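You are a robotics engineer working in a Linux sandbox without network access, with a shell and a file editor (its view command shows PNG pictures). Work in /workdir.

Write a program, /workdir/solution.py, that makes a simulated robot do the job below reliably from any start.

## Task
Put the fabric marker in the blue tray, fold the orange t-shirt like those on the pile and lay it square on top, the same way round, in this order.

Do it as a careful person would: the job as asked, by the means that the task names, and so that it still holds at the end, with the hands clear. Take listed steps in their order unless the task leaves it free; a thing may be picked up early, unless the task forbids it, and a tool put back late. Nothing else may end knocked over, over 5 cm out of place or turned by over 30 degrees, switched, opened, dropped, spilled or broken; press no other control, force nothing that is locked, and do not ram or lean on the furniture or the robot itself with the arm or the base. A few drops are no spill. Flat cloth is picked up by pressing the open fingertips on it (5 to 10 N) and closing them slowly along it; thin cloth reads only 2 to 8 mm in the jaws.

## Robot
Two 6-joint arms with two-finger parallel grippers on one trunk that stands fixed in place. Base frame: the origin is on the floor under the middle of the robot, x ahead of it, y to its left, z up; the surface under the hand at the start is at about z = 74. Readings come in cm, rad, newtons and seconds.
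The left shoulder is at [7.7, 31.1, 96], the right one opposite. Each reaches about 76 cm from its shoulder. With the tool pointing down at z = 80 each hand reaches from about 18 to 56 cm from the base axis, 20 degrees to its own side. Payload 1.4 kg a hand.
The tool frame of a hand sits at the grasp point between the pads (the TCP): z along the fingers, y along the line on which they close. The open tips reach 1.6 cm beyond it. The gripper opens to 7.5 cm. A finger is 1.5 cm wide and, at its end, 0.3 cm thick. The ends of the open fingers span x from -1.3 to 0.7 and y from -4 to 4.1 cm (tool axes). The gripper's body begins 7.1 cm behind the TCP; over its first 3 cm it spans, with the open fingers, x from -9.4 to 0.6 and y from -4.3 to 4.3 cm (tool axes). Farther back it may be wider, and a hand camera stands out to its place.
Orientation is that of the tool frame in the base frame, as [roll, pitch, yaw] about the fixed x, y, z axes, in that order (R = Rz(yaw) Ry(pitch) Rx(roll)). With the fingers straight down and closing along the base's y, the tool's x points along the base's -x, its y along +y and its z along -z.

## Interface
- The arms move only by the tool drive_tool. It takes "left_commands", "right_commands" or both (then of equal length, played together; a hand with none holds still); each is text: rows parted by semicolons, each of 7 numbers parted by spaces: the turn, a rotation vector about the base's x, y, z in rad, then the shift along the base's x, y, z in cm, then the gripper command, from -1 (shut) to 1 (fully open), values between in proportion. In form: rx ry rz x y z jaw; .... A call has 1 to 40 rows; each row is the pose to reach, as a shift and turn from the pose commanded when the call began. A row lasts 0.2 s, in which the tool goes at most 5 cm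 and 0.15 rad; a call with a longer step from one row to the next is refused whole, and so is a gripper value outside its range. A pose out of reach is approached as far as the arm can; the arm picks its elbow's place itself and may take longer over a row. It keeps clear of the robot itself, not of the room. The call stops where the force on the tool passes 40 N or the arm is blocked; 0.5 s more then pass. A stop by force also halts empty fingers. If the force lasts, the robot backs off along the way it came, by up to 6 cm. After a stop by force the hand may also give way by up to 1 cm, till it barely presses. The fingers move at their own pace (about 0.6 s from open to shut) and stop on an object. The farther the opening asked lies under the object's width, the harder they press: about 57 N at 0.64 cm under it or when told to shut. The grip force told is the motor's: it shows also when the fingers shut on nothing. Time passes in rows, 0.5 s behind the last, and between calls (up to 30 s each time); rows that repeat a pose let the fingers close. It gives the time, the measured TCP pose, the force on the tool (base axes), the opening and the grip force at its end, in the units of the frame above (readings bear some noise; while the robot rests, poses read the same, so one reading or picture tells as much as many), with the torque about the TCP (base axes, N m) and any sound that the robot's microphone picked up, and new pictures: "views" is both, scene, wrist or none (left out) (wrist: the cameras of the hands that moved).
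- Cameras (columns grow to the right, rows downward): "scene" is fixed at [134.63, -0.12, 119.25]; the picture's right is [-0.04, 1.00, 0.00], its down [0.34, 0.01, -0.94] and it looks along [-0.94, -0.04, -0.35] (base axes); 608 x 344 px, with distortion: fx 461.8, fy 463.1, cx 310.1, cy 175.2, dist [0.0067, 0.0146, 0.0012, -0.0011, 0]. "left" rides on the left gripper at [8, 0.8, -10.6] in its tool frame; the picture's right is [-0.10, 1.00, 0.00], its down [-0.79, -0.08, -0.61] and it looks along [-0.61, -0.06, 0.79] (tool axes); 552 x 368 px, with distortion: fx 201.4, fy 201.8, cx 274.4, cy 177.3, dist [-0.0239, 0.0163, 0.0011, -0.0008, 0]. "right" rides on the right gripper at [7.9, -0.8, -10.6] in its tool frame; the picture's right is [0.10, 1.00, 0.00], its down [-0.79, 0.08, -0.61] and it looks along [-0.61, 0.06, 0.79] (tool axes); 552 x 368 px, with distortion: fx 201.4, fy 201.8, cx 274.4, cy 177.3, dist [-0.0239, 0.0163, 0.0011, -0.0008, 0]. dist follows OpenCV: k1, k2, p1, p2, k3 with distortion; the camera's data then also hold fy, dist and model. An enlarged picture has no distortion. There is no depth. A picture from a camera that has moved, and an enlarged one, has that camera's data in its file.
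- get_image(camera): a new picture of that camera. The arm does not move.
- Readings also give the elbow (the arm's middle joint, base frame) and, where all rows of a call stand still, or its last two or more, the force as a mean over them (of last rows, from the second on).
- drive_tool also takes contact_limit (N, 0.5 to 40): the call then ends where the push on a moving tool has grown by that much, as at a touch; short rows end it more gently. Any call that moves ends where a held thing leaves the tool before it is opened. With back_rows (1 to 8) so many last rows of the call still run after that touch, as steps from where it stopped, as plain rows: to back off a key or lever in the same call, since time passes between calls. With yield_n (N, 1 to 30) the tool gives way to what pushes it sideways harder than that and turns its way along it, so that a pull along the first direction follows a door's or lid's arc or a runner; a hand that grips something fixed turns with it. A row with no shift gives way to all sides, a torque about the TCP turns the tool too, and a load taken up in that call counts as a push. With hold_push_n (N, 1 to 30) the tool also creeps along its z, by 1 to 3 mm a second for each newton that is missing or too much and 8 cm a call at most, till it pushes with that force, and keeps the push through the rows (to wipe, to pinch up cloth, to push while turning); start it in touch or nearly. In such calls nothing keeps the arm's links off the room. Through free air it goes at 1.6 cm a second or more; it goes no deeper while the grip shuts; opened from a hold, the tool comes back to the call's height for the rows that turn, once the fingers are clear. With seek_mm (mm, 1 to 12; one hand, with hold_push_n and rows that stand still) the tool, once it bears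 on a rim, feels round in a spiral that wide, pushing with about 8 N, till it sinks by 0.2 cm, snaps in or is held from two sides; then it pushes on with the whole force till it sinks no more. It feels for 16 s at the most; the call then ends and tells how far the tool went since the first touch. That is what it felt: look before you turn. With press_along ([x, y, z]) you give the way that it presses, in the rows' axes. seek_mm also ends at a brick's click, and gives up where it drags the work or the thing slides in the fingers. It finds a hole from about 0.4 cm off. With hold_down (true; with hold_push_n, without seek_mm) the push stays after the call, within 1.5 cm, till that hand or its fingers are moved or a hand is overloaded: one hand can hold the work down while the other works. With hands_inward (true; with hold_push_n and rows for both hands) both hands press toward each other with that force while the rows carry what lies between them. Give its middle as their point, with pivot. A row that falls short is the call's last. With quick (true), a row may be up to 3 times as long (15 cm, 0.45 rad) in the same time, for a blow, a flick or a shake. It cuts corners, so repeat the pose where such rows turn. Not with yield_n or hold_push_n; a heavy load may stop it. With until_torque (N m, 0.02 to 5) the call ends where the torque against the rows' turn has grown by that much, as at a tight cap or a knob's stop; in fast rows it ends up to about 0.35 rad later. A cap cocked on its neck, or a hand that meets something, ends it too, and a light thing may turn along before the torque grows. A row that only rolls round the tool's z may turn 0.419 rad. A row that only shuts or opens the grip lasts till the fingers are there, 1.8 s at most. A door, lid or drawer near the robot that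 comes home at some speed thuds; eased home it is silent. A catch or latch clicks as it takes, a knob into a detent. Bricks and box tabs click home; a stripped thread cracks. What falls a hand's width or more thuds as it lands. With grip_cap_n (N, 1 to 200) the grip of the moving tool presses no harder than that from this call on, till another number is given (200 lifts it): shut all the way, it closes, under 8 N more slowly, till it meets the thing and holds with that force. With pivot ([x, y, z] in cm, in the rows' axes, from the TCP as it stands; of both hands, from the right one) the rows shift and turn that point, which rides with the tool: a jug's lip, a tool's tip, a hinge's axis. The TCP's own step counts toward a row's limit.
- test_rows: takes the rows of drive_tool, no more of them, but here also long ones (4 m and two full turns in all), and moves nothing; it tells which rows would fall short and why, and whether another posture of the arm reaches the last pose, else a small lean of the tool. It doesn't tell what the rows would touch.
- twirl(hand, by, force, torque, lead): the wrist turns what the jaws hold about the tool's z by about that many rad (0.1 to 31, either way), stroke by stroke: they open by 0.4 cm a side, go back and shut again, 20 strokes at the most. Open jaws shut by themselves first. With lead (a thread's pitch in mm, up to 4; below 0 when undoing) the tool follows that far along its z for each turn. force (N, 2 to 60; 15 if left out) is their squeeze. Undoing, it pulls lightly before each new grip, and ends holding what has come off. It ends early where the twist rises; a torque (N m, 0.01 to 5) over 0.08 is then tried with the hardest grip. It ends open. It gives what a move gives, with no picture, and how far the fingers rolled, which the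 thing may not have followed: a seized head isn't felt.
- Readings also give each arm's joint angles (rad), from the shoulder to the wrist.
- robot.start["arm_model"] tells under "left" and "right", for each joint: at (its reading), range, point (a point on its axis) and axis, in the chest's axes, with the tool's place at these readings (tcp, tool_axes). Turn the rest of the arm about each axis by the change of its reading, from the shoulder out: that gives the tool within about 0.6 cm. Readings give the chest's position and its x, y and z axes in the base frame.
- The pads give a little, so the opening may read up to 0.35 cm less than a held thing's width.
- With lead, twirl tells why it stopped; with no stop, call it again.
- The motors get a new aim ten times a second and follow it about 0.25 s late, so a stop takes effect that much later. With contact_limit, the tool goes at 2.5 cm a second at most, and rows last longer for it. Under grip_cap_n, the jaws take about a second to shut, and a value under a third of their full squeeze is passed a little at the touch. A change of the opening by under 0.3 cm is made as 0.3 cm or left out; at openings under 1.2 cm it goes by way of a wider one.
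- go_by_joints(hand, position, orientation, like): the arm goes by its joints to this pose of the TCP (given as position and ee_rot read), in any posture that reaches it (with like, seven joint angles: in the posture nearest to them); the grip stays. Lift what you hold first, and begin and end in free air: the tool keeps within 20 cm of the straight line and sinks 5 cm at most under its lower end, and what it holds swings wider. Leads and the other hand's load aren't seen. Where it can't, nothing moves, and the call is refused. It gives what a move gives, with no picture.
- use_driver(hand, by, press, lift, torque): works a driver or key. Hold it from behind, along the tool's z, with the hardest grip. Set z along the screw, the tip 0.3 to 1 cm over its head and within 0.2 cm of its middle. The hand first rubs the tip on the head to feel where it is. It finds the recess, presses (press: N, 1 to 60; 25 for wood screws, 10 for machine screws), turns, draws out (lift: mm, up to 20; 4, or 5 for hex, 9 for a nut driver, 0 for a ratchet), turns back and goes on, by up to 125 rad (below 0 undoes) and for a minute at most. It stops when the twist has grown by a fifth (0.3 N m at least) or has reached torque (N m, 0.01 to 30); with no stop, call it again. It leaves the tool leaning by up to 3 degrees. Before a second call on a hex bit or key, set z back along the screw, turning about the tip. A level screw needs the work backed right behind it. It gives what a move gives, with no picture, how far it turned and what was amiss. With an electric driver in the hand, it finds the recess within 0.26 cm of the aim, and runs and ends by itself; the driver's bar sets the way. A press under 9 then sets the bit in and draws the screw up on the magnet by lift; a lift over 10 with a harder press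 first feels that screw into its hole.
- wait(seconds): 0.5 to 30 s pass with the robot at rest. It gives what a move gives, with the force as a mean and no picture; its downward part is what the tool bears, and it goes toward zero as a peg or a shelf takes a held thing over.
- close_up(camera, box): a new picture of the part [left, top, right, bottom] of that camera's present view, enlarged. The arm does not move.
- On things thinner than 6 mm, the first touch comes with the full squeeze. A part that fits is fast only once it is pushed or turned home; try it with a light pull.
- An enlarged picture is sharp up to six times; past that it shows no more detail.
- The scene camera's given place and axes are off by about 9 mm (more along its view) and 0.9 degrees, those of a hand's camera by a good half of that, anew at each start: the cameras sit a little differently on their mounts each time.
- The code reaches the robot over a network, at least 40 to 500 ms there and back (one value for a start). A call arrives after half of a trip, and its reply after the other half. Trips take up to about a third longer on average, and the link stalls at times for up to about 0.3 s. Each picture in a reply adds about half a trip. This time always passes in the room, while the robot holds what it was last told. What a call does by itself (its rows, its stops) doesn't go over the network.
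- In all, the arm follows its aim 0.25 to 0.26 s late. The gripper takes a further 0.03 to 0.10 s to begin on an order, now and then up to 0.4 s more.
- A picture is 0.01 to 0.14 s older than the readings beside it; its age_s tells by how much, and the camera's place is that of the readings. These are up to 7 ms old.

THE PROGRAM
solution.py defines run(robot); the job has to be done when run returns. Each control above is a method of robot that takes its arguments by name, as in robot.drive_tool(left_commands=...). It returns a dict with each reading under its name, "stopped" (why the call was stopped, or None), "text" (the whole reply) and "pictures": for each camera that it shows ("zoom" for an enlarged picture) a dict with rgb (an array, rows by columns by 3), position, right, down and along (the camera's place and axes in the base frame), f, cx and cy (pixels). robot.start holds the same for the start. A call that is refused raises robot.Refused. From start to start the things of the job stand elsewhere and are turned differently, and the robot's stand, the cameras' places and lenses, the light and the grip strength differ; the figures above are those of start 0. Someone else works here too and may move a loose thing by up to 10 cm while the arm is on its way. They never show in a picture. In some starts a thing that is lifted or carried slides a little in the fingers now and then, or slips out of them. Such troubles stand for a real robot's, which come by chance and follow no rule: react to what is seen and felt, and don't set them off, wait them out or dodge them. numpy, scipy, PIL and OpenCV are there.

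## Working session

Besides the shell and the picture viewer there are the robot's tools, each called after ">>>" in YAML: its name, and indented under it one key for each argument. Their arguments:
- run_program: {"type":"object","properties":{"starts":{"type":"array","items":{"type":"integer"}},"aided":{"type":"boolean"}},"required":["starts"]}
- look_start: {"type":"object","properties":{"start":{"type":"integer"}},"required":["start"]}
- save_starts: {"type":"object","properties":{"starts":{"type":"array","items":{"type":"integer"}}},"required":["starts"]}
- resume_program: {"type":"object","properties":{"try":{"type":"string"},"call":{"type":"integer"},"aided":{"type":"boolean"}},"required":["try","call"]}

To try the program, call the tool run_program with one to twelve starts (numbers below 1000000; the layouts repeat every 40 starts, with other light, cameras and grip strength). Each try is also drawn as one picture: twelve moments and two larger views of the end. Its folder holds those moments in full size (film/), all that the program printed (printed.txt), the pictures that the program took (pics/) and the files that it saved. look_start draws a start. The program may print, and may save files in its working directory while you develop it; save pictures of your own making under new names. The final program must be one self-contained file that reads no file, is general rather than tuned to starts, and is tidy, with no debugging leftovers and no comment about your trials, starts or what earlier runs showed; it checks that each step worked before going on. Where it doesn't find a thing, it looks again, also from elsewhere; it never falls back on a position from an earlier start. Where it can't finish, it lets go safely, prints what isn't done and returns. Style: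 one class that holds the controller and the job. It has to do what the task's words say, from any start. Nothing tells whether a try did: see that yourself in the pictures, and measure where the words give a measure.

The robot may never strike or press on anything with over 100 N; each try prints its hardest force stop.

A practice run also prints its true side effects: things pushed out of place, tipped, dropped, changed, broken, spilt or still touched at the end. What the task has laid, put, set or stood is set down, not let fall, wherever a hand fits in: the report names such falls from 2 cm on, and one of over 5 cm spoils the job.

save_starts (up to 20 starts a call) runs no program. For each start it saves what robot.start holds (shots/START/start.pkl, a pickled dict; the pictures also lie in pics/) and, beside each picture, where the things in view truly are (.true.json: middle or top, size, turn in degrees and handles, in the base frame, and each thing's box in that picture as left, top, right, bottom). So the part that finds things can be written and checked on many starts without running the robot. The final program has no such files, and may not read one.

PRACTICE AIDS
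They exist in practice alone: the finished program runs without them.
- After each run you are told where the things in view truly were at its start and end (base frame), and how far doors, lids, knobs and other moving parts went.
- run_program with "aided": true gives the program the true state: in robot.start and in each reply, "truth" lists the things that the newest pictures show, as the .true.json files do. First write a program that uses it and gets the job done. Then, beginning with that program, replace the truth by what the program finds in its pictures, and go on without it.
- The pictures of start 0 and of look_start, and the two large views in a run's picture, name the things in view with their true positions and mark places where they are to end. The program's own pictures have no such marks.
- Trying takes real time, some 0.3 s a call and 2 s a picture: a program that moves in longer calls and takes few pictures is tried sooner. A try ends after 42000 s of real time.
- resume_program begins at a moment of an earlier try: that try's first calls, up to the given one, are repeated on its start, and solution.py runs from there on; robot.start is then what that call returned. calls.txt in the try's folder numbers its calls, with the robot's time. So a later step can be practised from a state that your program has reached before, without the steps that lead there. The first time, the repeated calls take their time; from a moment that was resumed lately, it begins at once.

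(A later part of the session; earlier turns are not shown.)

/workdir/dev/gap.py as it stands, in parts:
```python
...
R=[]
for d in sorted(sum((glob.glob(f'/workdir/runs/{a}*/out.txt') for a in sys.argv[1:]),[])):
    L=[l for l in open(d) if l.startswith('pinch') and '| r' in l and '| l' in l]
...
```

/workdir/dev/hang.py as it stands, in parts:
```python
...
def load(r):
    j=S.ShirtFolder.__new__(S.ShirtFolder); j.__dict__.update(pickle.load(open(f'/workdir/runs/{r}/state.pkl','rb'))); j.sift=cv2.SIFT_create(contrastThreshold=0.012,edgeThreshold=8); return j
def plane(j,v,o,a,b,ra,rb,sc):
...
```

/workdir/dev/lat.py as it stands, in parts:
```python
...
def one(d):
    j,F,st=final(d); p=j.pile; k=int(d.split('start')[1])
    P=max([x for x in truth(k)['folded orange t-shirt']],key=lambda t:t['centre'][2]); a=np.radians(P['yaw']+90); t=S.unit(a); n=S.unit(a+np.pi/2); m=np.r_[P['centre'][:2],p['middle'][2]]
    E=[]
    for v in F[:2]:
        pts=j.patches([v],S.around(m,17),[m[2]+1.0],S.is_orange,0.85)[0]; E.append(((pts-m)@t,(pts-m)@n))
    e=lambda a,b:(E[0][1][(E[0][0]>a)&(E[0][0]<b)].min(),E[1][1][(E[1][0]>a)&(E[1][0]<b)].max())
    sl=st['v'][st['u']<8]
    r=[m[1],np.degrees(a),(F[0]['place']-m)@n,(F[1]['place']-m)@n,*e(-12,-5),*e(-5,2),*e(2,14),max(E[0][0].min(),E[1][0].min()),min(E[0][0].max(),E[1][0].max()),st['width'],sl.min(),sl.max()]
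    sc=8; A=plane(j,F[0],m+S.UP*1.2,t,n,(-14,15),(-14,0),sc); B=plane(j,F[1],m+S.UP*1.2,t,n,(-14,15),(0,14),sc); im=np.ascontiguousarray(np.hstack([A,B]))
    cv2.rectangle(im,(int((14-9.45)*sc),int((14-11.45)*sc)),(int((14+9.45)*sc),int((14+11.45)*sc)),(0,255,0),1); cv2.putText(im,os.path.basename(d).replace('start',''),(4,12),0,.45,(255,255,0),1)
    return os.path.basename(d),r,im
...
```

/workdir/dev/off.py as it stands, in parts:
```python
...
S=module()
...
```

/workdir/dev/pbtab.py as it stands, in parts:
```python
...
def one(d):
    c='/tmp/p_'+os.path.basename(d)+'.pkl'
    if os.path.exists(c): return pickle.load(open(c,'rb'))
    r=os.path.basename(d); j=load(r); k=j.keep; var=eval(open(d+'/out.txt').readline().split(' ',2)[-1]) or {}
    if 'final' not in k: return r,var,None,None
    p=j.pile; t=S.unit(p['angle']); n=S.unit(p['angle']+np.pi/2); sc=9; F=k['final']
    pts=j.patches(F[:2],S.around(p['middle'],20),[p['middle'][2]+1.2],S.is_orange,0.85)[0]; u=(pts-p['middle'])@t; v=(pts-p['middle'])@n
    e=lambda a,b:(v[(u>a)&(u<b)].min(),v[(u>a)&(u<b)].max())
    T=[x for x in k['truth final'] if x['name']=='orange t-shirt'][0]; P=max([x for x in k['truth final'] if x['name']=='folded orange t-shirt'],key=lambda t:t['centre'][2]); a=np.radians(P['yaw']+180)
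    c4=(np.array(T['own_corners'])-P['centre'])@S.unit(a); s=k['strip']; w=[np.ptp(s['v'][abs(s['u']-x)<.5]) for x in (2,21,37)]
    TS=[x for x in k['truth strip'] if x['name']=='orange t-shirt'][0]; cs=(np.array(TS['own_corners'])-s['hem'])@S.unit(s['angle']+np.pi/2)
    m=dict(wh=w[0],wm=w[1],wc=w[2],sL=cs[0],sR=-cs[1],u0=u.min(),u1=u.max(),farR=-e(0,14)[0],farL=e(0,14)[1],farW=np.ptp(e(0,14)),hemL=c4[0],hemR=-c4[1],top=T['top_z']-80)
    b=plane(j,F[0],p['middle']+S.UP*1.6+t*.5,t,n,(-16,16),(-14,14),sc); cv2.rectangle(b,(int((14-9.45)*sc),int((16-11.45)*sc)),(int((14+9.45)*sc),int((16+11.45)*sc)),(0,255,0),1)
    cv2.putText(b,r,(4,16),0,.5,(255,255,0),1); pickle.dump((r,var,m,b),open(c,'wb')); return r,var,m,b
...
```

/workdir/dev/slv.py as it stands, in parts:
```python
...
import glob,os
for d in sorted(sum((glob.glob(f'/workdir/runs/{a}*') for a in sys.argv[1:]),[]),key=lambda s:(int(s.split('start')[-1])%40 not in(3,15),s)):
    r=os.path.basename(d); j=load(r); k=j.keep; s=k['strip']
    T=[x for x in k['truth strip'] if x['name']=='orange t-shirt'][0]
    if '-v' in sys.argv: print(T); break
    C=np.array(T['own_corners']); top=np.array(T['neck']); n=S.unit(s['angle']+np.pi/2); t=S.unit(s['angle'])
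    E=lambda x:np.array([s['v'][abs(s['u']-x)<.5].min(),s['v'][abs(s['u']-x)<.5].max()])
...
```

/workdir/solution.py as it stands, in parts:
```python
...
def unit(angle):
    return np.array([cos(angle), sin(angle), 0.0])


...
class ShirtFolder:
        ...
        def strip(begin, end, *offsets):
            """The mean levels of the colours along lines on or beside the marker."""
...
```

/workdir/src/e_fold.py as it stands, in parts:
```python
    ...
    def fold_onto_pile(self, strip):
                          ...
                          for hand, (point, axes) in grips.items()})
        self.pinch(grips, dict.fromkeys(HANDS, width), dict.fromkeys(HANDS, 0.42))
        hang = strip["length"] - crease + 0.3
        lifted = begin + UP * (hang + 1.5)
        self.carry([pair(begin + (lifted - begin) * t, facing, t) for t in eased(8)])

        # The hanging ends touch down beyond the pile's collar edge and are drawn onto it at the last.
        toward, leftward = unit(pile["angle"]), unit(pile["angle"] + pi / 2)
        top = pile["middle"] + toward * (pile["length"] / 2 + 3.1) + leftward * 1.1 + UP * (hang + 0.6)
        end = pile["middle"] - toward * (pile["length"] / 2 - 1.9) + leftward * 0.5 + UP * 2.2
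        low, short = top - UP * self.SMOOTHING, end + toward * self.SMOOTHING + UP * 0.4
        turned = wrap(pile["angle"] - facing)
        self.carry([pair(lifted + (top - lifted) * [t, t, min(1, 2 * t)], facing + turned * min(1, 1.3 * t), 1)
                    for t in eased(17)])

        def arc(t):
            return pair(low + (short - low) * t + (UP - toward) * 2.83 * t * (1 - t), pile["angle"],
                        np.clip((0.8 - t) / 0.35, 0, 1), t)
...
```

View /workdir/pics/a.png

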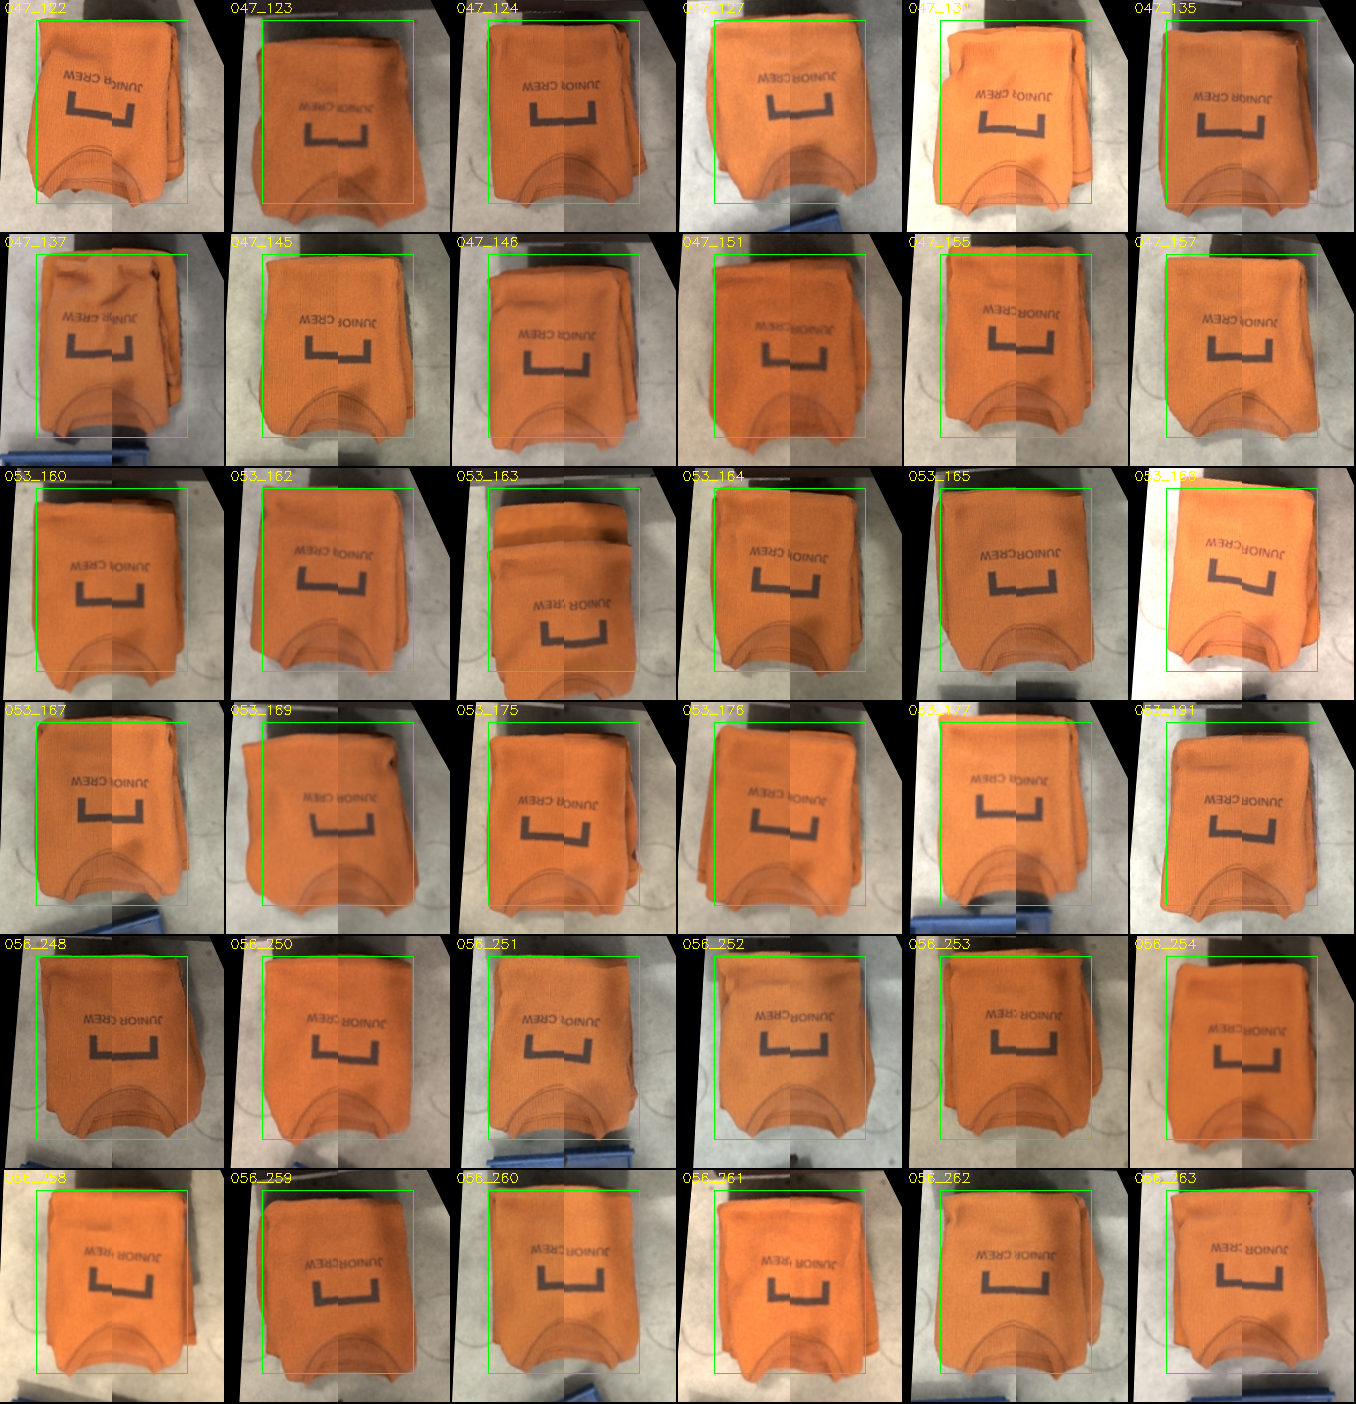

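```bash
cd /workdir/dev; export OMP_NUM_THREADS=1; for r in 035 037 039 046 047 049 050; do echo "$r $(grep -h -E '^    SKEW|facing = ' $(ls -d ../runs/${r}_* | head -1)/solution.py | cut -c1-70 | tr '\n' '|')"; done; cat > rel.py <<'E'
from hang import *
import glob,os
np.set_printoptions(precision=1,suppress=True,linewidth=200)
def one(d):
    c='/tmp/r_'+os.path.basename(d)+'.pkl'
    if os.path.exists(c): return pickle.load(open(c,'rb'))
    r=os.path.basename(d); j=load(r); k=j.keep
    if 'truth final' not in k or 'truth strip' not in k: return None
    g=lambda n:[x for x in k[n] if x['name']=='orange t-shirt'][0]
    T,TS=g('truth final'),g('truth strip'); P=max([x for x in k['truth final'] if x['name']=='folded orange t-shirt'],key=lambda t:t['centre'][2]); n=S.unit(np.radians(P['yaw']+180)); s=k['strip']; ns=S.unit(s['angle']+np.pi/2)
    f=lambda p:(np.array(p)-P['centre'])@n; fs=lambda p:(np.array(p)-TS['centre'])@ns
    C=np.array(T['corners']); t=S.unit(np.radians(P['yaw']+90)); u=(C-P['centre'])@t; v=f(C); pick=lambda a,b:v[np.argmax(a*u+b*v)]
    hem=f(T['own_corners'][:2])-fs(TS['own_corners'][:2]); sl=f(T['own_corners'][2:])-fs(TS['own_corners'][2:]); neck=f(T['neck'])-fs(TS['neck'])
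    o=r,[P['centre'][1],P['yaw']+90,*hem,*sl,neck,hem.mean()-neck,pick(-1,-1),pick(-1,1),pick(1,-1),pick(1,1),f(T['centre']),(np.array(T['centre'])-P['centre'])@t,T['top_z']-80.2],open(d+'/out.txt').readline().split(' ',2)[-1].strip()
    pickle.dump(o,open(c,'wb')); return o
print(' '*13,' '.join(a.rjust(5) for a in 'y ang hemL hemR slR slL neck rel nR nL fR fL cv cu top'.split()))
for a in sys.argv[1:]:
    R=list(filter(None,[one(d) for d in sorted(glob.glob(f'/workdir/runs/{a}*')) if os.path.exists(d+'/state.pkl')]))
    for n,x,v in R: print(n.ljust(13),' '.join('%5.1f'%y for y in x),v.replace("'",'').replace(': ','=')[:110])
    X=np.array([r[1] for r in R]); print('median'.ljust(13),' '.join('%5.1f'%y for y in np.median(X,0))); print('sd'.ljust(13),' '.join('%5.1f'%y for y in X.std(0)))
E
python3 rel.py 039 046 049 050
```

```text
035         facing = np.cross(beside, ahead)|
037         facing = np.cross(beside, ahead)|
039         facing = np.cross(beside, ahead)|
046         facing = np.cross(beside, ahead)|
047         facing = np.cross(beside, ahead)|
049         facing = np.cross(beside, ahead)|    SKEW = 0.0                          # turn of the cross fold, whic|        spacing, facing = np.ptp(edges) - 2 * self.GRIP_INSET, strip["|
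050         facing = np.cross(beside, ahead)|    SKEW = 0.025                        # turn of the cross fold, whic|        spacing, facing = max(np.ptp(edges) - 2 * self.GRIP_INSET, sel|
                  y   ang  hemL  hemR   slR   slL  neck   rel    nR    nL    fR    fL    cv    cu   top
039_start200  -32.4   1.0   2.9  -0.2  -5.8   2.7  -0.6   1.9  -9.5   7.3  -8.2  10.5  -0.2  -0.1   3.6 {SLOW1=1.8, SLOW2=1.8, SHIFT=0.3, SMOOTHING=4.0, START=2.9, TOE=0.25, GRIP_INSET=3.5, CROSS=1.4, BEND=1.35, ST
039_start201  -35.8  -1.0  -1.9  -7.0  -6.8   0.0   1.3  -5.7  -8.2   7.6  -6.7  10.1   0.2  -0.5   3.5 {SLOW1=1.0, SLOW2=1.8, SHIFT=0.3, SMOOTHING=5.5, START=3.4, TOE=0.0, GRIP_INSET=3.5, CROSS=1.4, BEND=1.7, STRI
039_start202  -37.2   6.0  -0.0  -3.7  -3.0  -2.5  -1.7  -0.1  -8.1   7.4 -10.8   6.4  -0.9  -0.5   4.4 {SLOW1=1.8, SLOW2=1.0, SHIFT=0.6, SMOOTHING=5.5, START=3.4, TOE=0.25, GRIP_INSET=2.7, CROSS=1.4, BEND=1.7, STR
039_start203  -32.2  -2.0   5.4  -5.5  -7.3   3.1   4.4  -4.4 -10.4   7.7 -10.3  13.0   0.3  -1.5   6.1 {SLOW1=1.0, SLOW2=1.8, SHIFT=0.3, SMOOTHING=4.0, START=2.9, TOE=0.25, GRIP_INSET=3.5, CROSS=0.7, BEND=1.7, STR
039_start204  -36.6   0.0   1.8  -2.9  -8.3  -1.1  -0.4  -0.2  -9.0   8.2  -8.9   8.5  -0.2  -0.5   4.0 {SLOW1=1.0, SLOW2=1.0, SHIFT=0.6, SMOOTHING=5.5, START=3.4, TOE=0.0, GRIP_INSET=3.5, CROSS=1.4, BEND=1.35, STR
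039_start205  -32.0  -5.0   2.9  -0.3  -6.4   1.9   0.4   0.9  -8.6   7.5  -6.5  10.8   0.6   0.0   3.8 {SLOW1=1.0, SLOW2=1.0, SHIFT=0.6, SMOOTHING=4.0, START=2.9, TOE=0.25, GRIP_INSET=2.7, CROSS=1.4, BEND=1.7, STR
039_start206  -35.1   5.0   3.5  -0.9  -4.0   0.9   0.2   1.1  -8.1   8.0  -6.7   8.3   0.4  -0.9   3.7 {SLOW1=1.8, SLOW2=1.0, SHIFT=0.6, SMOOTHING=4.0, START=2.9, TOE=0.0, GRIP_INSET=3.5, CROSS=0.7, BEND=1.7, STRI
039_start207  -36.8  -2.0   5.2  -4.6  -5.8   2.7  -1.7   2.0  -9.3   7.1 -11.4  10.1  -0.6  -0.3   4.1 {SLOW1=1.8, SLOW2=1.8, SHIFT=0.3, SMOOTHING=4.0, START=2.9, TOE=0.0, GRIP_INSET=2.7, CROSS=1.4, BEND=1.35, STR
039_start208  -33.3   3.0   2.4  -7.5  -7.5  -0.7   0.2  -2.8  -8.0   6.8  -7.3   9.5  -0.4  -0.5   3.8 {SLOW1=1.8, SLOW2=1.8, SHIFT=0.3, SMOOTHING=5.5, START=3.4, TOE=0.0, GRIP_INSET=2.7, CROSS=0.7, BEND=1.7, STRI
039_start209  -32.7   3.0   4.9  -2.6  -5.4   0.8   2.4  -1.2  -9.7   7.8  -9.2  10.5  -0.5  -0.4   3.4 {SLOW1=1.0, SLOW2=1.8, SHIFT=0.3, SMOOTHING=5.5, START=3.4, TOE=0.25, GRIP_INSET=2.7, CROSS=0.7, BEND=1.35, ST
039_start210  -34.4  -5.0   1.2  -1.5  -5.2  -1.0  -0.1  -0.0  -8.6   8.3  -8.5   8.3  -0.1  -0.7   3.6 {SLOW1=1.8, SLOW2=1.0, SHIFT=0.6, SMOOTHING=5.5, START=3.4, TOE=0.25, GRIP_INSET=3.5, CROSS=0.7, BEND=1.35, ST
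039_start211  -32.7  -5.0   3.5  -3.2  -5.2   1.2   0.3  -0.2  -9.3   7.5  -8.0   9.9  -0.2  -0.4   3.5 {SLOW1=1.0, SLOW2=1.0, SHIFT=0.6, SMOOTHING=4.0, START=2.9, TOE=0.0, GRIP_INSET=2.7, CROSS=0.7, BEND=1.35, STR
median        -33.8  -0.5   2.9  -3.1  -5.8   0.9   0.2  -0.1  -8.8   7.6  -8.3  10.0  -0.2  -0.5   3.8
sd              1.9   3.7   2.1   2.3   1.4   1.7   1.6   2.3   0.7   0.4   1.6   1.6   0.4   0.4   0.7
046_start212  -30.0   0.0   4.1  -2.0  -4.5  -0.4  -1.1   2.1  -9.3   7.6  -8.7   8.2  -0.4  -0.3   3.9 {LIFT=7, LAY=8, DROP=3, TOE_IN=0.15, STRIP_STRETCH=1.1, SMOOTHING=5.0, START=3.2, SLOW1=1.4, BEND=1.35, CROSS=
046_start213  -31.5   1.0   0.1  -4.0  -5.0  -0.4  -1.1  -0.8  -8.4   7.2  -8.8   7.2  -0.3  -0.1   3.8 {LIFT=11, LAY=8, DROP=3, TOE_IN=0.35, STRIP_STRETCH=0.3, SMOOTHING=5.0, START=3.2, SLOW1=1.4, BEND=1.6, CROSS=
046_start214  -37.1   3.0   2.2  -0.2  -4.4  -1.0  -1.3   2.3  -8.6   6.7  -6.1   6.8  -0.5  -0.7   4.0 {LIFT=7, LAY=11, DROP=4, TOE_IN=0.35, STRIP_STRETCH=1.1, SMOOTHING=4.0, START=2.9, SLOW1=1.4, BEND=1.6, CROSS=
046_start215  -31.3   5.0   2.5  -3.4  -5.1   0.2  -1.5   1.0  -9.3   6.9  -8.4   8.5  -0.9  -0.6   3.6 {LIFT=11, LAY=8, DROP=3, TOE_IN=0.15, STRIP_STRETCH=1.1, SMOOTHING=5.0, START=3.2, SLOW1=1.0, BEND=1.6, CROSS=
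046_start216  -35.1   6.0   0.2  -0.1  -8.2  -1.8  -2.0   2.1  -8.8   7.5  -9.7   6.3  -0.9  -1.0   3.6 {LIFT=11, LAY=11, DROP=4, TOE_IN=0.35, STRIP_STRETCH=0.3, SMOOTHING=5.0, START=3.2, SLOW1=1.4, BEND=1.35, CROS
046_start217  -37.2   2.0   3.6  -0.6  -7.6  -0.1  -0.5   2.1  -9.3   7.3  -5.4  10.4   0.0  -0.7   4.0 {LIFT=11, LAY=11, DROP=4, TOE_IN=0.15, STRIP_STRETCH=1.1, SMOOTHING=4.0, START=2.9, SLOW1=1.4, BEND=1.6, CROSS
046_start218  -35.9   5.0  -0.3  -1.2  -4.9  -1.0  -1.0   0.2  -8.2   6.8  -8.5   7.6  -0.7  -0.3   3.7 {LIFT=7, LAY=11, DROP=4, TOE_IN=0.15, STRIP_STRETCH=0.3, SMOOTHING=5.0, START=3.2, SLOW1=1.0, BEND=1.6, CROSS=
046_start219  -32.8  -7.0   0.2  -1.7  -6.3  -0.2   0.5  -1.2  -9.0   7.0  -6.1   9.0  -0.5  -0.1   4.0 {LIFT=7, LAY=8, DROP=3, TOE_IN=0.15, STRIP_STRETCH=0.3, SMOOTHING=4.0, START=2.9, SLOW1=1.4, BEND=1.35, CROSS=
046_start220  -33.3  -5.0   0.2  -0.6  -5.7  -0.9   0.5  -0.7  -9.0   7.9  -8.3   8.5  -0.1   0.2   3.5 {LIFT=7, LAY=8, DROP=3, TOE_IN=0.35, STRIP_STRETCH=0.3, SMOOTHING=4.0, START=2.9, SLOW1=1.0, BEND=1.6, CROSS=0
046_start221  -34.2  -2.0   2.2   0.4  -4.3  -0.9   1.1   0.2  -8.9   7.6  -6.4   9.5  -0.0  -0.4   4.5 {LIFT=11, LAY=8, DROP=3, TOE_IN=0.35, STRIP_STRETCH=1.1, SMOOTHING=4.0, START=2.9, SLOW1=1.0, BEND=1.35, CROSS
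046_start222  -30.4   3.0   4.1   0.5  -7.4  -0.7  -0.2   2.5  -9.6   7.5  -7.1   9.1  -0.2  -0.7   3.6 {LIFT=7, LAY=11, DROP=4, TOE_IN=0.35, STRIP_STRETCH=1.1, SMOOTHING=5.0, START=3.2, SLOW1=1.0, BEND=1.35, CROSS
046_start243  -32.2  -2.0   1.3  -2.9  -3.9   1.4  -0.5  -0.3 -10.1   8.8  -9.5   8.5  -0.4  -0.2   4.0 {LIFT=11, LAY=11, DROP=4, TOE_IN=0.15, STRIP_STRETCH=0.3, SMOOTHING=4.0, START=2.9, SLOW1=1.0, BEND=1.35, CROS
median        -33.0   1.5   1.7  -0.9  -5.0  -0.6  -0.8   0.6  -9.0   7.4  -8.4   8.5  -0.4  -0.3   3.8
sd              2.4   3.9   1.6   1.4   1.4   0.8   0.9   1.3   0.5   0.5   1.4   1.1   0.3   0.3   0.3
049_start122  -37.2   6.0   0.6   1.3  -4.8  -0.1   0.8   0.2  -7.3   7.0  -6.1   7.9   0.2  -0.9   4.0 {SKEW=0.055, HEM_SHORT=2.5, BEND=1.55}
049_start123  -32.2  -2.0   0.5  -4.4  -5.0   1.5   1.4  -3.3 -10.5   8.6  -8.0  10.7  -0.5  -0.1   4.2 {SKEW=0.025, HEM_SHORT=2.5, BEND=1.35}
049_start124  -36.6   0.0  -1.4  -2.7  -8.3  -2.6  -2.0  -0.0  -9.3   7.5  -6.9   7.5  -1.3  -0.2   3.6 {SKEW=0.055, HEM_SHORT=1.6, BEND=1.35}
049_start127  -36.8  -2.0   0.6  -1.1  -3.6  -0.0   0.1  -0.3  -7.1   6.8  -7.0   7.9   0.1  -0.0   3.6 {SKEW=0.025, HEM_SHORT=2.5, BEND=1.55}
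049_start134  -37.1   3.0  -0.4   0.6  -8.0  -1.1  -0.4   0.5  -8.3   7.3  -8.9   8.0  -0.9  -0.4   3.5 {SKEW=0.025, HEM_SHORT=1.6, BEND=1.35}
049_start135  -31.3   5.0   1.8  -1.0  -4.8   1.3  -0.1   0.5  -8.8   7.7  -8.2   9.7  -0.2  -0.5   3.9 {SKEW=0.025, HEM_SHORT=1.6, BEND=1.55}
049_start137  -37.2   2.0  -1.5  -1.1  -5.0  -0.1  -1.4   0.1  -8.3   6.3  -6.4   6.8  -0.4  -0.8   4.5 {SKEW=0.055, HEM_SHORT=1.6, BEND=1.55}
049_start145  -37.8  -1.0   2.3  -3.5  -5.3   1.4   2.0  -2.6  -8.8   7.4  -4.3  10.5   0.2   0.1   4.2 {SKEW=0.055, HEM_SHORT=2.5, BEND=1.55}
049_start146  -37.5   0.0   1.3  -6.9  -8.8   0.2  -0.2  -2.6  -9.1   6.7 -10.6   9.1  -0.5  -0.3   4.0 {SKEW=0.055, HEM_SHORT=2.5, BEND=1.35}
049_start151  -37.3   0.0   0.8  -0.9  -5.4  -1.1  -0.1   0.0  -8.7   7.0  -6.8   7.8  -0.2  -0.5   4.2 {SKEW=0.025, HEM_SHORT=2.5, BEND=1.35}
049_start155  -36.0   0.0  -0.2  -1.7  -2.1  -0.4   1.1  -2.0  -8.6   7.3  -7.2   8.8  -0.2  -2.1   3.6 {SKEW=0.055, HEM_SHORT=1.6, BEND=1.35}
049_start157  -36.0  10.0  -1.3  -3.3  -3.7  -2.0   0.7  -3.0  -8.2   8.0 -10.3   9.1  -0.3  -0.1   4.0 {SKEW=0.025, HEM_SHORT=1.6, BEND=1.55}
median        -37.0   0.0   0.6  -1.4  -5.0  -0.1  -0.0  -0.2  -8.7   7.3  -7.1   8.4  -0.2  -0.4   4.0
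sd              2.0   3.5   1.2   2.2   1.9   1.2   1.1   1.4   0.9   0.6   1.7   1.2   0.4   0.6   0.3
050_start122  -37.2   6.0   0.7  -1.9  -6.1  -0.1  -0.7   0.2  -8.9   7.1  -6.1   8.9  -0.4  -0.9   4.0 {LAID_STRETCH=0.7, RPITCH=0.3, LEAST_SPACING=11.2}
050_start123  -32.2  -2.0  -0.9  -1.8  -4.7   1.8   0.5  -1.8  -9.4   8.7  -8.9   9.7  -0.6   0.1   3.5 {LAID_STRETCH=1.4, RPITCH=0.42, LEAST_SPACING=10.5}
050_start127  -36.8  -2.0  -0.0  -2.4  -9.1   0.1   0.7  -1.9  -8.8   6.8  -9.2   9.6  -0.6  -0.6   3.5 {LAID_STRETCH=1.4, RPITCH=0.42, LEAST_SPACING=10.5}
050_start134  -37.1   3.0   3.0  -4.2  -7.0  -1.5   0.5  -1.1  -9.3   7.1  -7.8  10.1  -0.4  -0.3   3.7 {LAID_STRETCH=0.7, RPITCH=0.3, LEAST_SPACING=11.2}
050_start135  -31.3   5.0   2.7  -3.6  -3.6   0.8  -1.6   1.1 -10.0   8.1 -10.6   9.1  -1.1  -0.4   3.6 {LAID_STRETCH=0.7, RPITCH=0.42, LEAST_SPACING=10.5}
050_start137  -37.2   2.0   5.8  -5.7  -4.5  -1.3   0.3  -0.2  -8.5   7.0  -8.0   9.2   0.1   0.4   3.6 {LAID_STRETCH=0.7, RPITCH=0.3, LEAST_SPACING=11.2}
050_start145  -37.8  -1.0   1.6  -4.4  -8.1  -0.4   0.5  -2.0  -8.8   7.0  -7.2   9.7  -0.2  -0.2   3.9 {LAID_STRETCH=0.7, RPITCH=0.42, LEAST_SPACING=10.5}
050_start146  -37.5   0.0   1.6  -5.4  -9.6  -1.7   0.1  -1.9  -8.8   7.2  -8.3   9.5  -0.6   0.1   3.9 {LAID_STRETCH=1.4, RPITCH=0.3, LEAST_SPACING=11.2}
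050_start151  -37.3   0.0  -0.7  -1.4  -8.1  -1.7  -0.1  -1.0  -8.7   7.1  -8.8   8.1  -0.9  -1.2   3.7 {LAID_STRETCH=1.4, RPITCH=0.42, LEAST_SPACING=10.5}
050_start157  -36.0  10.0  -1.0  -1.7  -8.6  -1.5  -0.5  -0.8  -8.9   7.7  -9.0   7.2  -0.9  -0.6   3.8 {LAID_STRETCH=1.4, RPITCH=0.3, LEAST_SPACING=11.2}
050_start203  -32.2  -2.0   1.5  -3.4  -2.5   4.5   0.2  -1.2  -9.3   7.3  -9.6  10.9  -0.5   0.3   4.0 {LAID_STRETCH=1.4, RPITCH=0.3, LEAST_SPACING=11.2}
050_start243  -32.2  -2.0   3.5  -2.9  -4.1   5.5   2.5  -2.2  -9.9   8.1  -9.5  12.6   0.7   0.1   3.9 {LAID_STRETCH=0.7, RPITCH=0.42, LEAST_SPACING=10.5}
median        -37.0   0.0   1.5  -3.1  -6.6  -0.3   0.3  -1.2  -8.9   7.1  -8.9   9.6  -0.5  -0.3   3.8
sd              2.5   3.7   2.0   1.4   2.3   2.3   0.9   1.0   0.5   0.6   1.1   1.3   0.5   0.5   0.2
```

```bash
cd /workdir; sed -i 's/+ leftward \* 1.1 + UP/+ leftward * 0.7 + UP/; s/+ leftward \* 0.5 + UP \* 2.2/+ leftward * 0.45 + UP * 2.2/' src/e_fold.py; cat src/*.py > solution.py; diff dev/final_056.py solution.py; cp solution.py dev/final_058.py; awk 'length>120' solution.py; python3 -c "import ast;ast.parse(open('solution.py').read())"
```

```text
1349,1350c1349,1350
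<         top = pile["middle"] + toward * (pile["length"] / 2 + 3.1) + leftward * 1.1 + UP * (hang + 0.6)
<         end = pile["middle"] - toward * (pile["length"] / 2 - 1.9) + leftward * 0.5 + UP * 2.2
---
>         top = pile["middle"] + toward * (pile["length"] / 2 + 3.1) + leftward * 0.7 + UP * (hang + 0.6)
>         end = pile["middle"] - toward * (pile["length"] / 2 - 1.9) + leftward * 0.45 + UP * 2.2
```

>>> run_program:
  starts: [264,265,266,267,268,269,270,272,273,274,275,276]

```text
start 264: the program ran to its end; ended at 216 s after 86 calls; force stops 0; side effects: none; picture: runs/058_start264/film.png
truly, at the start (base frame, cm): fabric marker middle [38.5, 41.1, 74.8], turned -1.0 degrees; blue tray top [61.9, -35.6, 74.4], turned -92.0 degrees; orange t-shirt middle [42.8, 1.0, 74.2], its own corners (two of the hem, then the upper outer ends) [[18.5, 16.0, 74.2], [20.9, -17.2, 74.2], [56.0, -23.3, 74.3], [52.5, 27.0, 74.3]], the middle of its top edge [63.1, 2.5, 74.2], 100% lying open; folded orange t-shirt middle [31.1, -30.5, 79.2], turned -97.0 degrees; folded orange t-shirt middle [30.9, -30.9, 77.1], turned -96.0 degrees; folded orange t-shirt middle [31.5, -31.7, 75.0], turned -98.0 degrees; blue tray middle [61.9, -35.6, 75.5], turned -92.0 degrees
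truly, at the end (base frame, cm): fabric marker middle [60.9, -35.5, 75.2], turned -91.0 degrees; blue tray top [61.9, -35.6, 74.4], turned -92.0 degrees; orange t-shirt middle [30.3, -31.0, 81.6], its own corners (two of the hem, then the upper outer ends) [[38.1, -28.6, 81.9], [38.7, -36.5, 80.8], [35.6, -33.3, 80.9], [33.5, -38.6, 82.3]], the middle of its top edge [41.8, -31.9, 80.4], 27% lying open; folded orange t-shirt middle [31.1, -30.5, 79.2], turned -97.0 degrees; folded orange t-shirt middle [30.9, -30.9, 77.1], turned -96.0 degrees; folded orange t-shirt middle [31.5, -31.7, 75.0], turned -98.0 degrees
Done: the marker is in the tray and the t-shirt lies folded on the pile.

start 265: the program ran to its end; ended at 221 s after 86 calls; force stops 0; side effects: none; picture: runs/058_start265/film.png
truly, at the start (base frame, cm): fabric marker middle [42.0, 38.2, 74.8], turned -32.0 degrees; blue tray top [55.4, -42.4, 74.4], turned -90.0 degrees; orange t-shirt middle [42.8, 1.0, 74.2], its own corners (two of the hem, then the upper outer ends) [[18.5, 16.0, 74.2], [20.9, -17.2, 74.2], [56.0, -23.3, 74.3], [52.5, 27.0, 74.3]], the middle of its top edge [63.1, 2.5, 74.2], 100% lying open; folded orange t-shirt middle [31.3, -37.8, 79.2], turned -91.0 degrees; folded orange t-shirt middle [31.2, -37.8, 77.1], turned -90.0 degrees; folded orange t-shirt middle [31.7, -38.6, 75.0], turned -93.0 degrees; blue tray middle [55.4, -42.4, 75.5], turned -90.0 degrees
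truly, at the end (base frame, cm): fabric marker middle [55.0, -42.7, 75.2], turned -89.0 degrees; blue tray top [55.3, -42.4, 74.4], turned -90.0 degrees; orange t-shirt middle [30.8, -38.0, 81.7], its own corners (two of the hem, then the upper outer ends) [[38.5, -37.3, 81.2], [39.4, -40.3, 81.3], [36.0, -36.7, 81.8], [34.5, -43.4, 81.8]], the middle of its top edge [42.1, -38.4, 80.4], 26% lying open; folded orange t-shirt middle [31.3, -37.8, 79.2], turned -91.0 degrees; folded orange t-shirt middle [31.2, -37.8, 77.1], turned -90.0 degrees; folded orange t-shirt middle [31.7, -38.6, 75.0], turned -93.0 degrees; blue tray middle [55.3, -42.4, 75.5], turned -90.0 degrees
Done: the marker is in the tray and the t-shirt lies folded on the pile.

start 266: the program ran to its end; ended at 236 s after 95 calls; force stops 0; side effects: none; picture: runs/058_start266/film.png
truly, at the start (base frame, cm): fabric marker middle [42.2, 35.8, 74.8], turned -49.0 degrees; blue tray top [57.0, -37.2, 74.4], turned -83.0 degrees; orange t-shirt middle [42.8, 1.0, 74.2], its own corners (two of the hem, then the upper outer ends) [[18.5, 16.0, 74.2], [20.9, -17.2, 74.2], [56.0, -23.3, 74.3], [52.5, 27.0, 74.3]], the middle of its top edge [63.1, 2.5, 74.2], 100% lying open; folded orange t-shirt middle [30.5, -37.5, 79.2], turned -90.0 degrees; folded orange t-shirt middle [30.6, -37.4, 77.1], turned -89.0 degrees; folded orange t-shirt middle [31.0, -38.1, 75.0], turned -91.0 degrees; blue tray middle [57.0, -37.2, 75.5], turned -83.0 degrees
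truly, at the end (base frame, cm): fabric marker middle [56.6, -37.0, 75.2], turned -83.0 degrees; blue tray top [56.9, -37.2, 74.4], turned -83.0 degrees; orange t-shirt middle [29.8, -37.3, 81.8], its own corners (two of the hem, then the upper outer ends) [[40.0, -31.9, 81.3], [39.0, -39.4, 81.0], [35.0, -40.8, 82.5], [33.6, -42.8, 82.4]], the middle of its top edge [41.0, -37.6, 80.4], 26% lying open; folded orange t-shirt middle [30.5, -37.5, 79.2], turned -90.0 degrees; folded orange t-shirt middle [30.6, -37.4, 77.1], turned -89.0 degrees; folded orange t-shirt middle [31.0, -38.1, 75.0], turned -91.0 degrees; blue tray middle [56.9, -37.2, 75.5], turned -83.0 degrees
Done: the marker is in the tray and the t-shirt lies folded on the pile.

start 267: the program ran to its end; ended at 227 s after 86 calls; force stops 0; side effects: none; picture: runs/058_start267/film.png
truly, at the start (base frame, cm): fabric marker middle [38.1, 29.2, 74.8], turned 2.0 degrees; blue tray top [58.8, -40.5, 74.4], turned -83.0 degrees; orange t-shirt middle [42.8, 1.0, 74.2], its own corners (two of the hem, then the upper outer ends) [[18.5, 16.0, 74.2], [20.9, -17.2, 74.2], [56.0, -23.3, 74.3], [52.5, 27.0, 74.3]], the middle of its top edge [63.1, 2.5, 74.2], 100% lying open; folded orange t-shirt middle [31.0, -34.0, 79.2], turned -99.0 degrees; folded orange t-shirt middle [30.8, -34.5, 77.1], turned -97.0 degrees; folded orange t-shirt middle [31.3, -35.4, 75.0], turned -100.0 degrees; blue tray middle [58.8, -40.5, 75.5], turned -83.0 degrees
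truly, at the end (base frame, cm): fabric marker middle [57.9, -40.9, 75.2], turned -84.0 degrees; blue tray top [58.8, -40.5, 74.4], turned -83.0 degrees; orange t-shirt middle [30.6, -34.2, 81.7], its own corners (two of the hem, then the upper outer ends) [[39.8, -31.4, 80.8], [39.6, -38.7, 80.8], [37.0, -30.5, 82.1], [34.4, -41.4, 82.5]], the middle of its top edge [41.6, -35.9, 80.4], 27% lying open; folded orange t-shirt middle [30.9, -34.0, 79.2], turned -99.0 degrees; folded orange t-shirt middle [30.8, -34.5, 77.1], turned -97.0 degrees; folded orange t-shirt middle [31.3, -35.4, 75.0], turned -100.0 degrees; blue tray middle [58.8, -40.5, 75.5], turned -83.0 degrees
Done: the marker is in the tray and the t-shirt lies folded on the pile.

start 268: the program ran to its end; ended at 235 s after 85 calls; force stops 0; side effects: none; picture: runs/058_start268/film.png
truly, at the start (base frame, cm): fabric marker middle [54.1, 37.0, 74.8], turned 7.0 degrees; blue tray top [59.5, -37.8, 74.4], turned -104.0 degrees; orange t-shirt middle [42.8, 1.0, 74.2], its own corners (two of the hem, then the upper outer ends) [[18.5, 16.0, 74.2], [20.9, -17.2, 74.2], [56.0, -23.3, 74.3], [52.5, 27.0, 74.3]], the middle of its top edge [63.1, 2.5, 74.2], 100% lying open; folded orange t-shirt middle [31.4, -28.8, 79.2], turned -94.0 degrees; folded orange t-shirt middle [31.2, -29.1, 77.1], turned -93.0 degrees; folded orange t-shirt middle [31.8, -29.9, 75.0], turned -96.0 degrees; blue tray middle [59.5, -37.8, 75.5], turned -104.0 degrees
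truly, at the end (base frame, cm): fabric marker middle [59.1, -37.6, 75.2], turned 75.0 degrees; blue tray top [59.4, -37.8, 74.4], turned -104.0 degrees; orange t-shirt middle [30.7, -28.8, 81.6], its own corners (two of the hem, then the upper outer ends) [[40.2, -24.9, 80.9], [39.2, -29.9, 81.8], [36.1, -27.2, 80.9], [33.8, -35.5, 81.6]], the middle of its top edge [41.8, -29.9, 80.4], 27% lying open; folded orange t-shirt middle [31.4, -28.8, 79.2], turned -94.0 degrees; folded orange t-shirt middle [31.2, -29.1, 77.1], turned -93.0 degrees; folded orange t-shirt middle [31.8, -29.9, 75.0], turned -96.0 degrees; blue tray middle [59.4, -37.8, 75.5], turned -104.0 degrees
Done: the marker is in the tray and the t-shirt lies folded on the pile.

start 269: the program ran to its end; ended at 266 s after 109 calls; force stops 0; side effects: none; picture: runs/058_start269/film.png
truly, at the start (base frame, cm): fabric marker middle [38.3, 25.3, 74.8], turned 0.0 degrees; blue tray top [66.2, -30.7, 74.4], turned -101.0 degrees; orange t-shirt middle [42.8, 1.0, 74.2], its own corners (two of the hem, then the upper outer ends) [[18.5, 16.0, 74.2], [20.9, -17.2, 74.2], [56.0, -23.3, 74.3], [52.5, 27.0, 74.3]], the middle of its top edge [63.1, 2.5, 74.2], 100% lying open; folded orange t-shirt middle [32.3, -34.1, 79.2], turned -88.0 degrees; folded orange t-shirt middle [32.4, -33.8, 77.1], turned -86.0 degrees; folded orange t-shirt middle [33.1, -34.6, 75.0], turned -89.0 degrees; blue tray middle [66.2, -30.7, 75.5], turned -101.0 degrees
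truly, at the end (base frame, cm): fabric marker middle [65.2, -30.8, 75.2], turned 77.0 degrees; blue tray top [66.1, -30.8, 74.4], turned -101.0 degrees; orange t-shirt middle [32.0, -34.1, 81.7], its own corners (two of the hem, then the upper outer ends) [[41.4, -27.0, 81.0], [41.2, -35.6, 80.7], [36.2, -28.1, 82.2], [37.4, -41.0, 82.1]], the middle of its top edge [43.2, -34.6, 80.4], 27% lying open; folded orange t-shirt middle [32.3, -34.1, 79.2], turned -88.0 degrees; folded orange t-shirt middle [32.4, -33.8, 77.1], turned -86.0 degrees; folded orange t-shirt middle [33.1, -34.6, 75.0], turned -89.0 degrees
Done: the marker is in the tray and the t-shirt lies folded on the pile.

start 270: the program ran to its end; ended at 224 s after 89 calls; force stops 0; side effects: none; picture: runs/058_start270/film.png
truly, at the start (base frame, cm): fabric marker middle [37.0, 30.5, 74.8], turned -17.0 degrees; blue tray top [63.6, -37.1, 74.4], turned -118.0 degrees; orange t-shirt middle [42.8, 1.0, 74.2], its own corners (two of the hem, then the upper outer ends) [[18.5, 16.0, 74.2], [20.9, -17.2, 74.2], [56.0, -23.3, 74.3], [52.5, 27.0, 74.3]], the middle of its top edge [63.1, 2.5, 74.2], 100% lying open; folded orange t-shirt middle [31.7, -35.7, 79.2], turned -86.0 degrees; folded orange t-shirt middle [31.7, -35.4, 77.1], turned -85.0 degrees; folded orange t-shirt middle [32.4, -36.1, 75.0], turned -88.0 degrees; blue tray middle [63.6, -37.1, 75.5], turned -118.0 degrees
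truly, at the end (base frame, cm): fabric marker middle [62.5, -36.8, 75.2], turned 63.0 degrees; blue tray top [63.1, -37.0, 74.4], turned -116.0 degrees; orange t-shirt middle [30.8, -36.4, 81.8], its own corners (two of the hem, then the upper outer ends) [[40.9, -31.3, 81.1], [40.3, -39.2, 80.8], [35.8, -35.7, 81.3], [34.7, -42.4, 82.2]], the middle of its top edge [42.1, -36.1, 80.4], 25% lying open; folded orange t-shirt middle [31.6, -35.7, 79.2], turned -86.0 degrees; folded orange t-shirt middle [31.7, -35.4, 77.1], turned -85.0 degrees; folded orange t-shirt middle [32.4, -36.1, 75.0], turned -88.0 degrees
Done: the marker is in the tray and the t-shirt lies folded on the pile.

start 272: the program ran to its end; ended at 217 s after 85 calls; force stops 0; side effects: none; picture: runs/058_start272/film.png
truly, at the start (base frame, cm): fabric marker middle [36.2, 35.9, 74.8], turned -8.0 degrees; blue tray top [56.3, -38.0, 74.4], turned -70.0 degrees; orange t-shirt middle [42.8, 1.0, 74.2], its own corners (two of the hem, then the upper outer ends) [[18.5, 16.0, 74.2], [20.9, -17.2, 74.2], [56.0, -23.3, 74.3], [52.5, 27.0, 74.3]], the middle of its top edge [63.1, 2.5, 74.2], 100% lying open; folded orange t-shirt middle [31.7, -28.6, 79.2], turned -91.0 degrees; folded orange t-shirt middle [31.8, -28.5, 77.1], turned -90.0 degrees; folded orange t-shirt middle [32.2, -29.3, 75.0], turned -92.0 degrees; blue tray middle [56.3, -38.0, 75.5], turned -70.0 degrees
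truly, at the end (base frame, cm): fabric marker middle [56.0, -38.4, 75.2], turned -70.0 degrees; blue tray top [56.3, -38.0, 74.4], turned -70.0 degrees; orange t-shirt middle [31.2, -28.5, 81.8], its own corners (two of the hem, then the upper outer ends) [[39.2, -25.1, 80.6], [40.5, -31.3, 81.2], [35.8, -25.4, 81.5], [36.2, -35.5, 82.3]], the middle of its top edge [42.6, -28.0, 80.4], 26% lying open; folded orange t-shirt middle [31.7, -28.6, 79.2], turned -91.0 degrees; folded orange t-shirt middle [31.8, -28.5, 77.1], turned -90.0 degrees; folded orange t-shirt middle [32.2, -29.3, 75.0], turned -92.0 degrees; blue tray middle [56.3, -38.0, 75.5], turned -70.0 degrees
Done: the marker is in the tray and the t-shirt lies folded on the pile.

start 273: the program ran to its end; ended at 219 s after 86 calls; force stops 0; side effects: none; picture: runs/058_start273/film.png
truly, at the start (base frame, cm): fabric marker middle [40.7, 40.6, 74.8], turned -45.0 degrees; blue tray top [61.5, -37.3, 74.4], turned -66.0 degrees; orange t-shirt middle [42.8, 1.0, 74.2], its own corners (two of the hem, then the upper outer ends) [[18.5, 16.0, 74.2], [20.9, -17.2, 74.2], [56.0, -23.3, 74.3], [52.5, 27.0, 74.3]], the middle of its top edge [63.1, 2.5, 74.2], 100% lying open; folded orange t-shirt middle [30.3, -30.2, 79.2], turned -86.0 degrees; folded orange t-shirt middle [30.4, -29.8, 77.1], turned -85.0 degrees; folded orange t-shirt middle [31.1, -30.5, 75.0], turned -87.0 degrees
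truly, at the end (base frame, cm): fabric marker middle [60.9, -37.4, 75.2], turned -65.0 degrees; blue tray top [61.4, -37.4, 74.4], turned -65.0 degrees; orange t-shirt middle [29.3, -30.1, 81.7], its own corners (two of the hem, then the upper outer ends) [[38.8, -22.8, 80.4], [38.4, -38.2, 81.1], [34.8, -32.1, 81.3], [34.6, -35.1, 82.4]], the middle of its top edge [40.7, -29.2, 80.4], 29% lying open; folded orange t-shirt middle [30.3, -30.2, 79.2], turned -86.0 degrees; folded orange t-shirt middle [30.4, -29.8, 77.1], turned -85.0 degrees; folded orange t-shirt middle [31.1, -30.5, 75.0], turned -87.0 degrees
Done: the marker is in the tray and the t-shirt lies folded on the pile.

start 274: the program ran to its end; ended at 224 s after 85 calls; force stops 0; side effects: none; picture: runs/058_start274/film.png
truly, at the start (base frame, cm): fabric marker middle [36.6, 30.1, 74.8], turned -32.0 degrees; blue tray top [60.7, -37.1, 74.4], turned -99.0 degrees; orange t-shirt middle [42.8, 1.0, 74.2], its own corners (two of the hem, then the upper outer ends) [[18.5, 16.0, 74.2], [20.9, -17.2, 74.2], [56.0, -23.3, 74.3], [52.5, 27.0, 74.3]], the middle of its top edge [63.1, 2.5, 74.2], 100% lying open; folded orange t-shirt middle [29.3, -34.7, 79.2], turned -89.0 degrees; folded orange t-shirt middle [29.4, -34.5, 77.1], turned -88.0 degrees; folded orange t-shirt middle [29.8, -35.2, 75.0], turned -90.0 degrees; blue tray middle [60.7, -37.1, 75.5], turned -99.0 degrees
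truly, at the end (base frame, cm): fabric marker middle [59.7, -36.8, 75.2], turned 80.0 degrees; blue tray top [60.4, -37.0, 74.4], turned -100.0 degrees; orange t-shirt middle [29.0, -34.9, 81.7], its own corners (two of the hem, then the upper outer ends) [[35.9, -31.3, 80.4], [38.5, -36.5, 81.2], [34.0, -33.2, 81.4], [33.2, -42.1, 82.0]], the middle of its top edge [40.4, -34.6, 80.4], 26% lying open; folded orange t-shirt middle [29.3, -34.7, 79.2], turned -89.0 degrees; folded orange t-shirt middle [29.4, -34.5, 77.1], turned -88.0 degrees; folded orange t-shirt middle [29.8, -35.2, 75.0], turned -90.0 degrees; blue tray middle [60.4, -37.0, 75.5], turned -100.0 degrees
Done: the marker is in the tray and the t-shirt lies folded on the pile.

start 275: the program ran to its end; ended at 211 s after 85 calls; force stops 0; side effects: none; picture: runs/058_start275/film.png
truly, at the start (base frame, cm): fabric marker middle [43.8, 38.9, 74.8], turned 0.0 degrees; blue tray top [65.0, -37.4, 74.4], turned -75.0 degrees; orange t-shirt middle [42.8, 1.0, 74.2], its own corners (two of the hem, then the upper outer ends) [[18.5, 16.0, 74.2], [20.9, -17.2, 74.2], [56.0, -23.3, 74.3], [52.5, 27.0, 74.3]], the middle of its top edge [63.1, 2.5, 74.2], 100% lying open; folded orange t-shirt middle [31.5, -36.0, 79.2], turned -90.0 degrees; folded orange t-shirt middle [31.7, -35.9, 77.1], turned -89.0 degrees; folded orange t-shirt middle [32.0, -36.7, 75.0], turned -91.0 degrees; blue tray middle [65.0, -37.4, 75.5], turned -75.0 degrees
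truly, at the end (base frame, cm): fabric marker middle [64.3, -38.3, 75.2], turned -74.0 degrees; blue tray top [64.6, -37.5, 74.4], turned -75.0 degrees; orange t-shirt middle [30.4, -36.1, 81.7], its own corners (two of the hem, then the upper outer ends) [[39.0, -34.0, 81.2], [39.7, -40.1, 80.7], [36.0, -35.1, 81.2], [34.3, -43.2, 82.9]], the middle of its top edge [41.6, -35.4, 80.4], 27% lying open; folded orange t-shirt middle [31.5, -36.0, 79.2], turned -90.0 degrees; folded orange t-shirt middle [31.7, -35.9, 77.1], turned -89.0 degrees; folded orange t-shirt middle [32.0, -36.7, 75.0], turned -91.0 degrees
Done: the marker is in the tray and the t-shirt lies folded on the pile.

start 276: the program ran to its end; ended at 231 s after 89 calls; force stops 0; side effects: none; picture: runs/058_start276/film.png
truly, at the start (base frame, cm): fabric marker middle [44.9, 39.3, 74.8], turned -45.0 degrees; blue tray top [60.3, -35.8, 74.4], turned -57.0 degrees; orange t-shirt middle [42.8, 1.0, 74.2], its own corners (two of the hem, then the upper outer ends) [[18.5, 16.0, 74.2], [20.9, -17.2, 74.2], [56.0, -23.3, 74.3], [52.5, 27.0, 74.3]], the middle of its top edge [63.1, 2.5, 74.2], 100% lying open; folded orange t-shirt middle [31.5, -30.2, 79.2], turned -90.0 degrees; folded orange t-shirt middle [31.6, -30.1, 77.1], turned -89.0 degrees; folded orange t-shirt middle [32.0, -30.9, 75.0], turned -91.0 degrees
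truly, at the end (base frame, cm): fabric marker middle [60.1, -35.8, 75.2], turned -58.0 degrees; blue tray top [60.0, -36.0, 74.4], turned -57.0 degrees; orange t-shirt middle [30.8, -29.7, 81.7], its own corners (two of the hem, then the upper outer ends) [[39.7, -25.1, 80.8], [40.5, -32.9, 81.5], [37.2, -30.2, 81.1], [35.1, -34.1, 82.3]], the middle of its top edge [42.2, -28.8, 80.4], 27% lying open; folded orange t-shirt middle [31.5, -30.2, 79.2], turned -90.0 degrees; folded orange t-shirt middle [31.6, -30.1, 77.1], turned -89.0 degrees; folded orange t-shirt middle [32.0, -30.9, 75.0], turned -91.0 degrees; blue tray middle [60.0, -36.0, 75.5], turned -57.0 degrees
Done: the marker is in the tray and the t-shirt lies folded on the pile.
```

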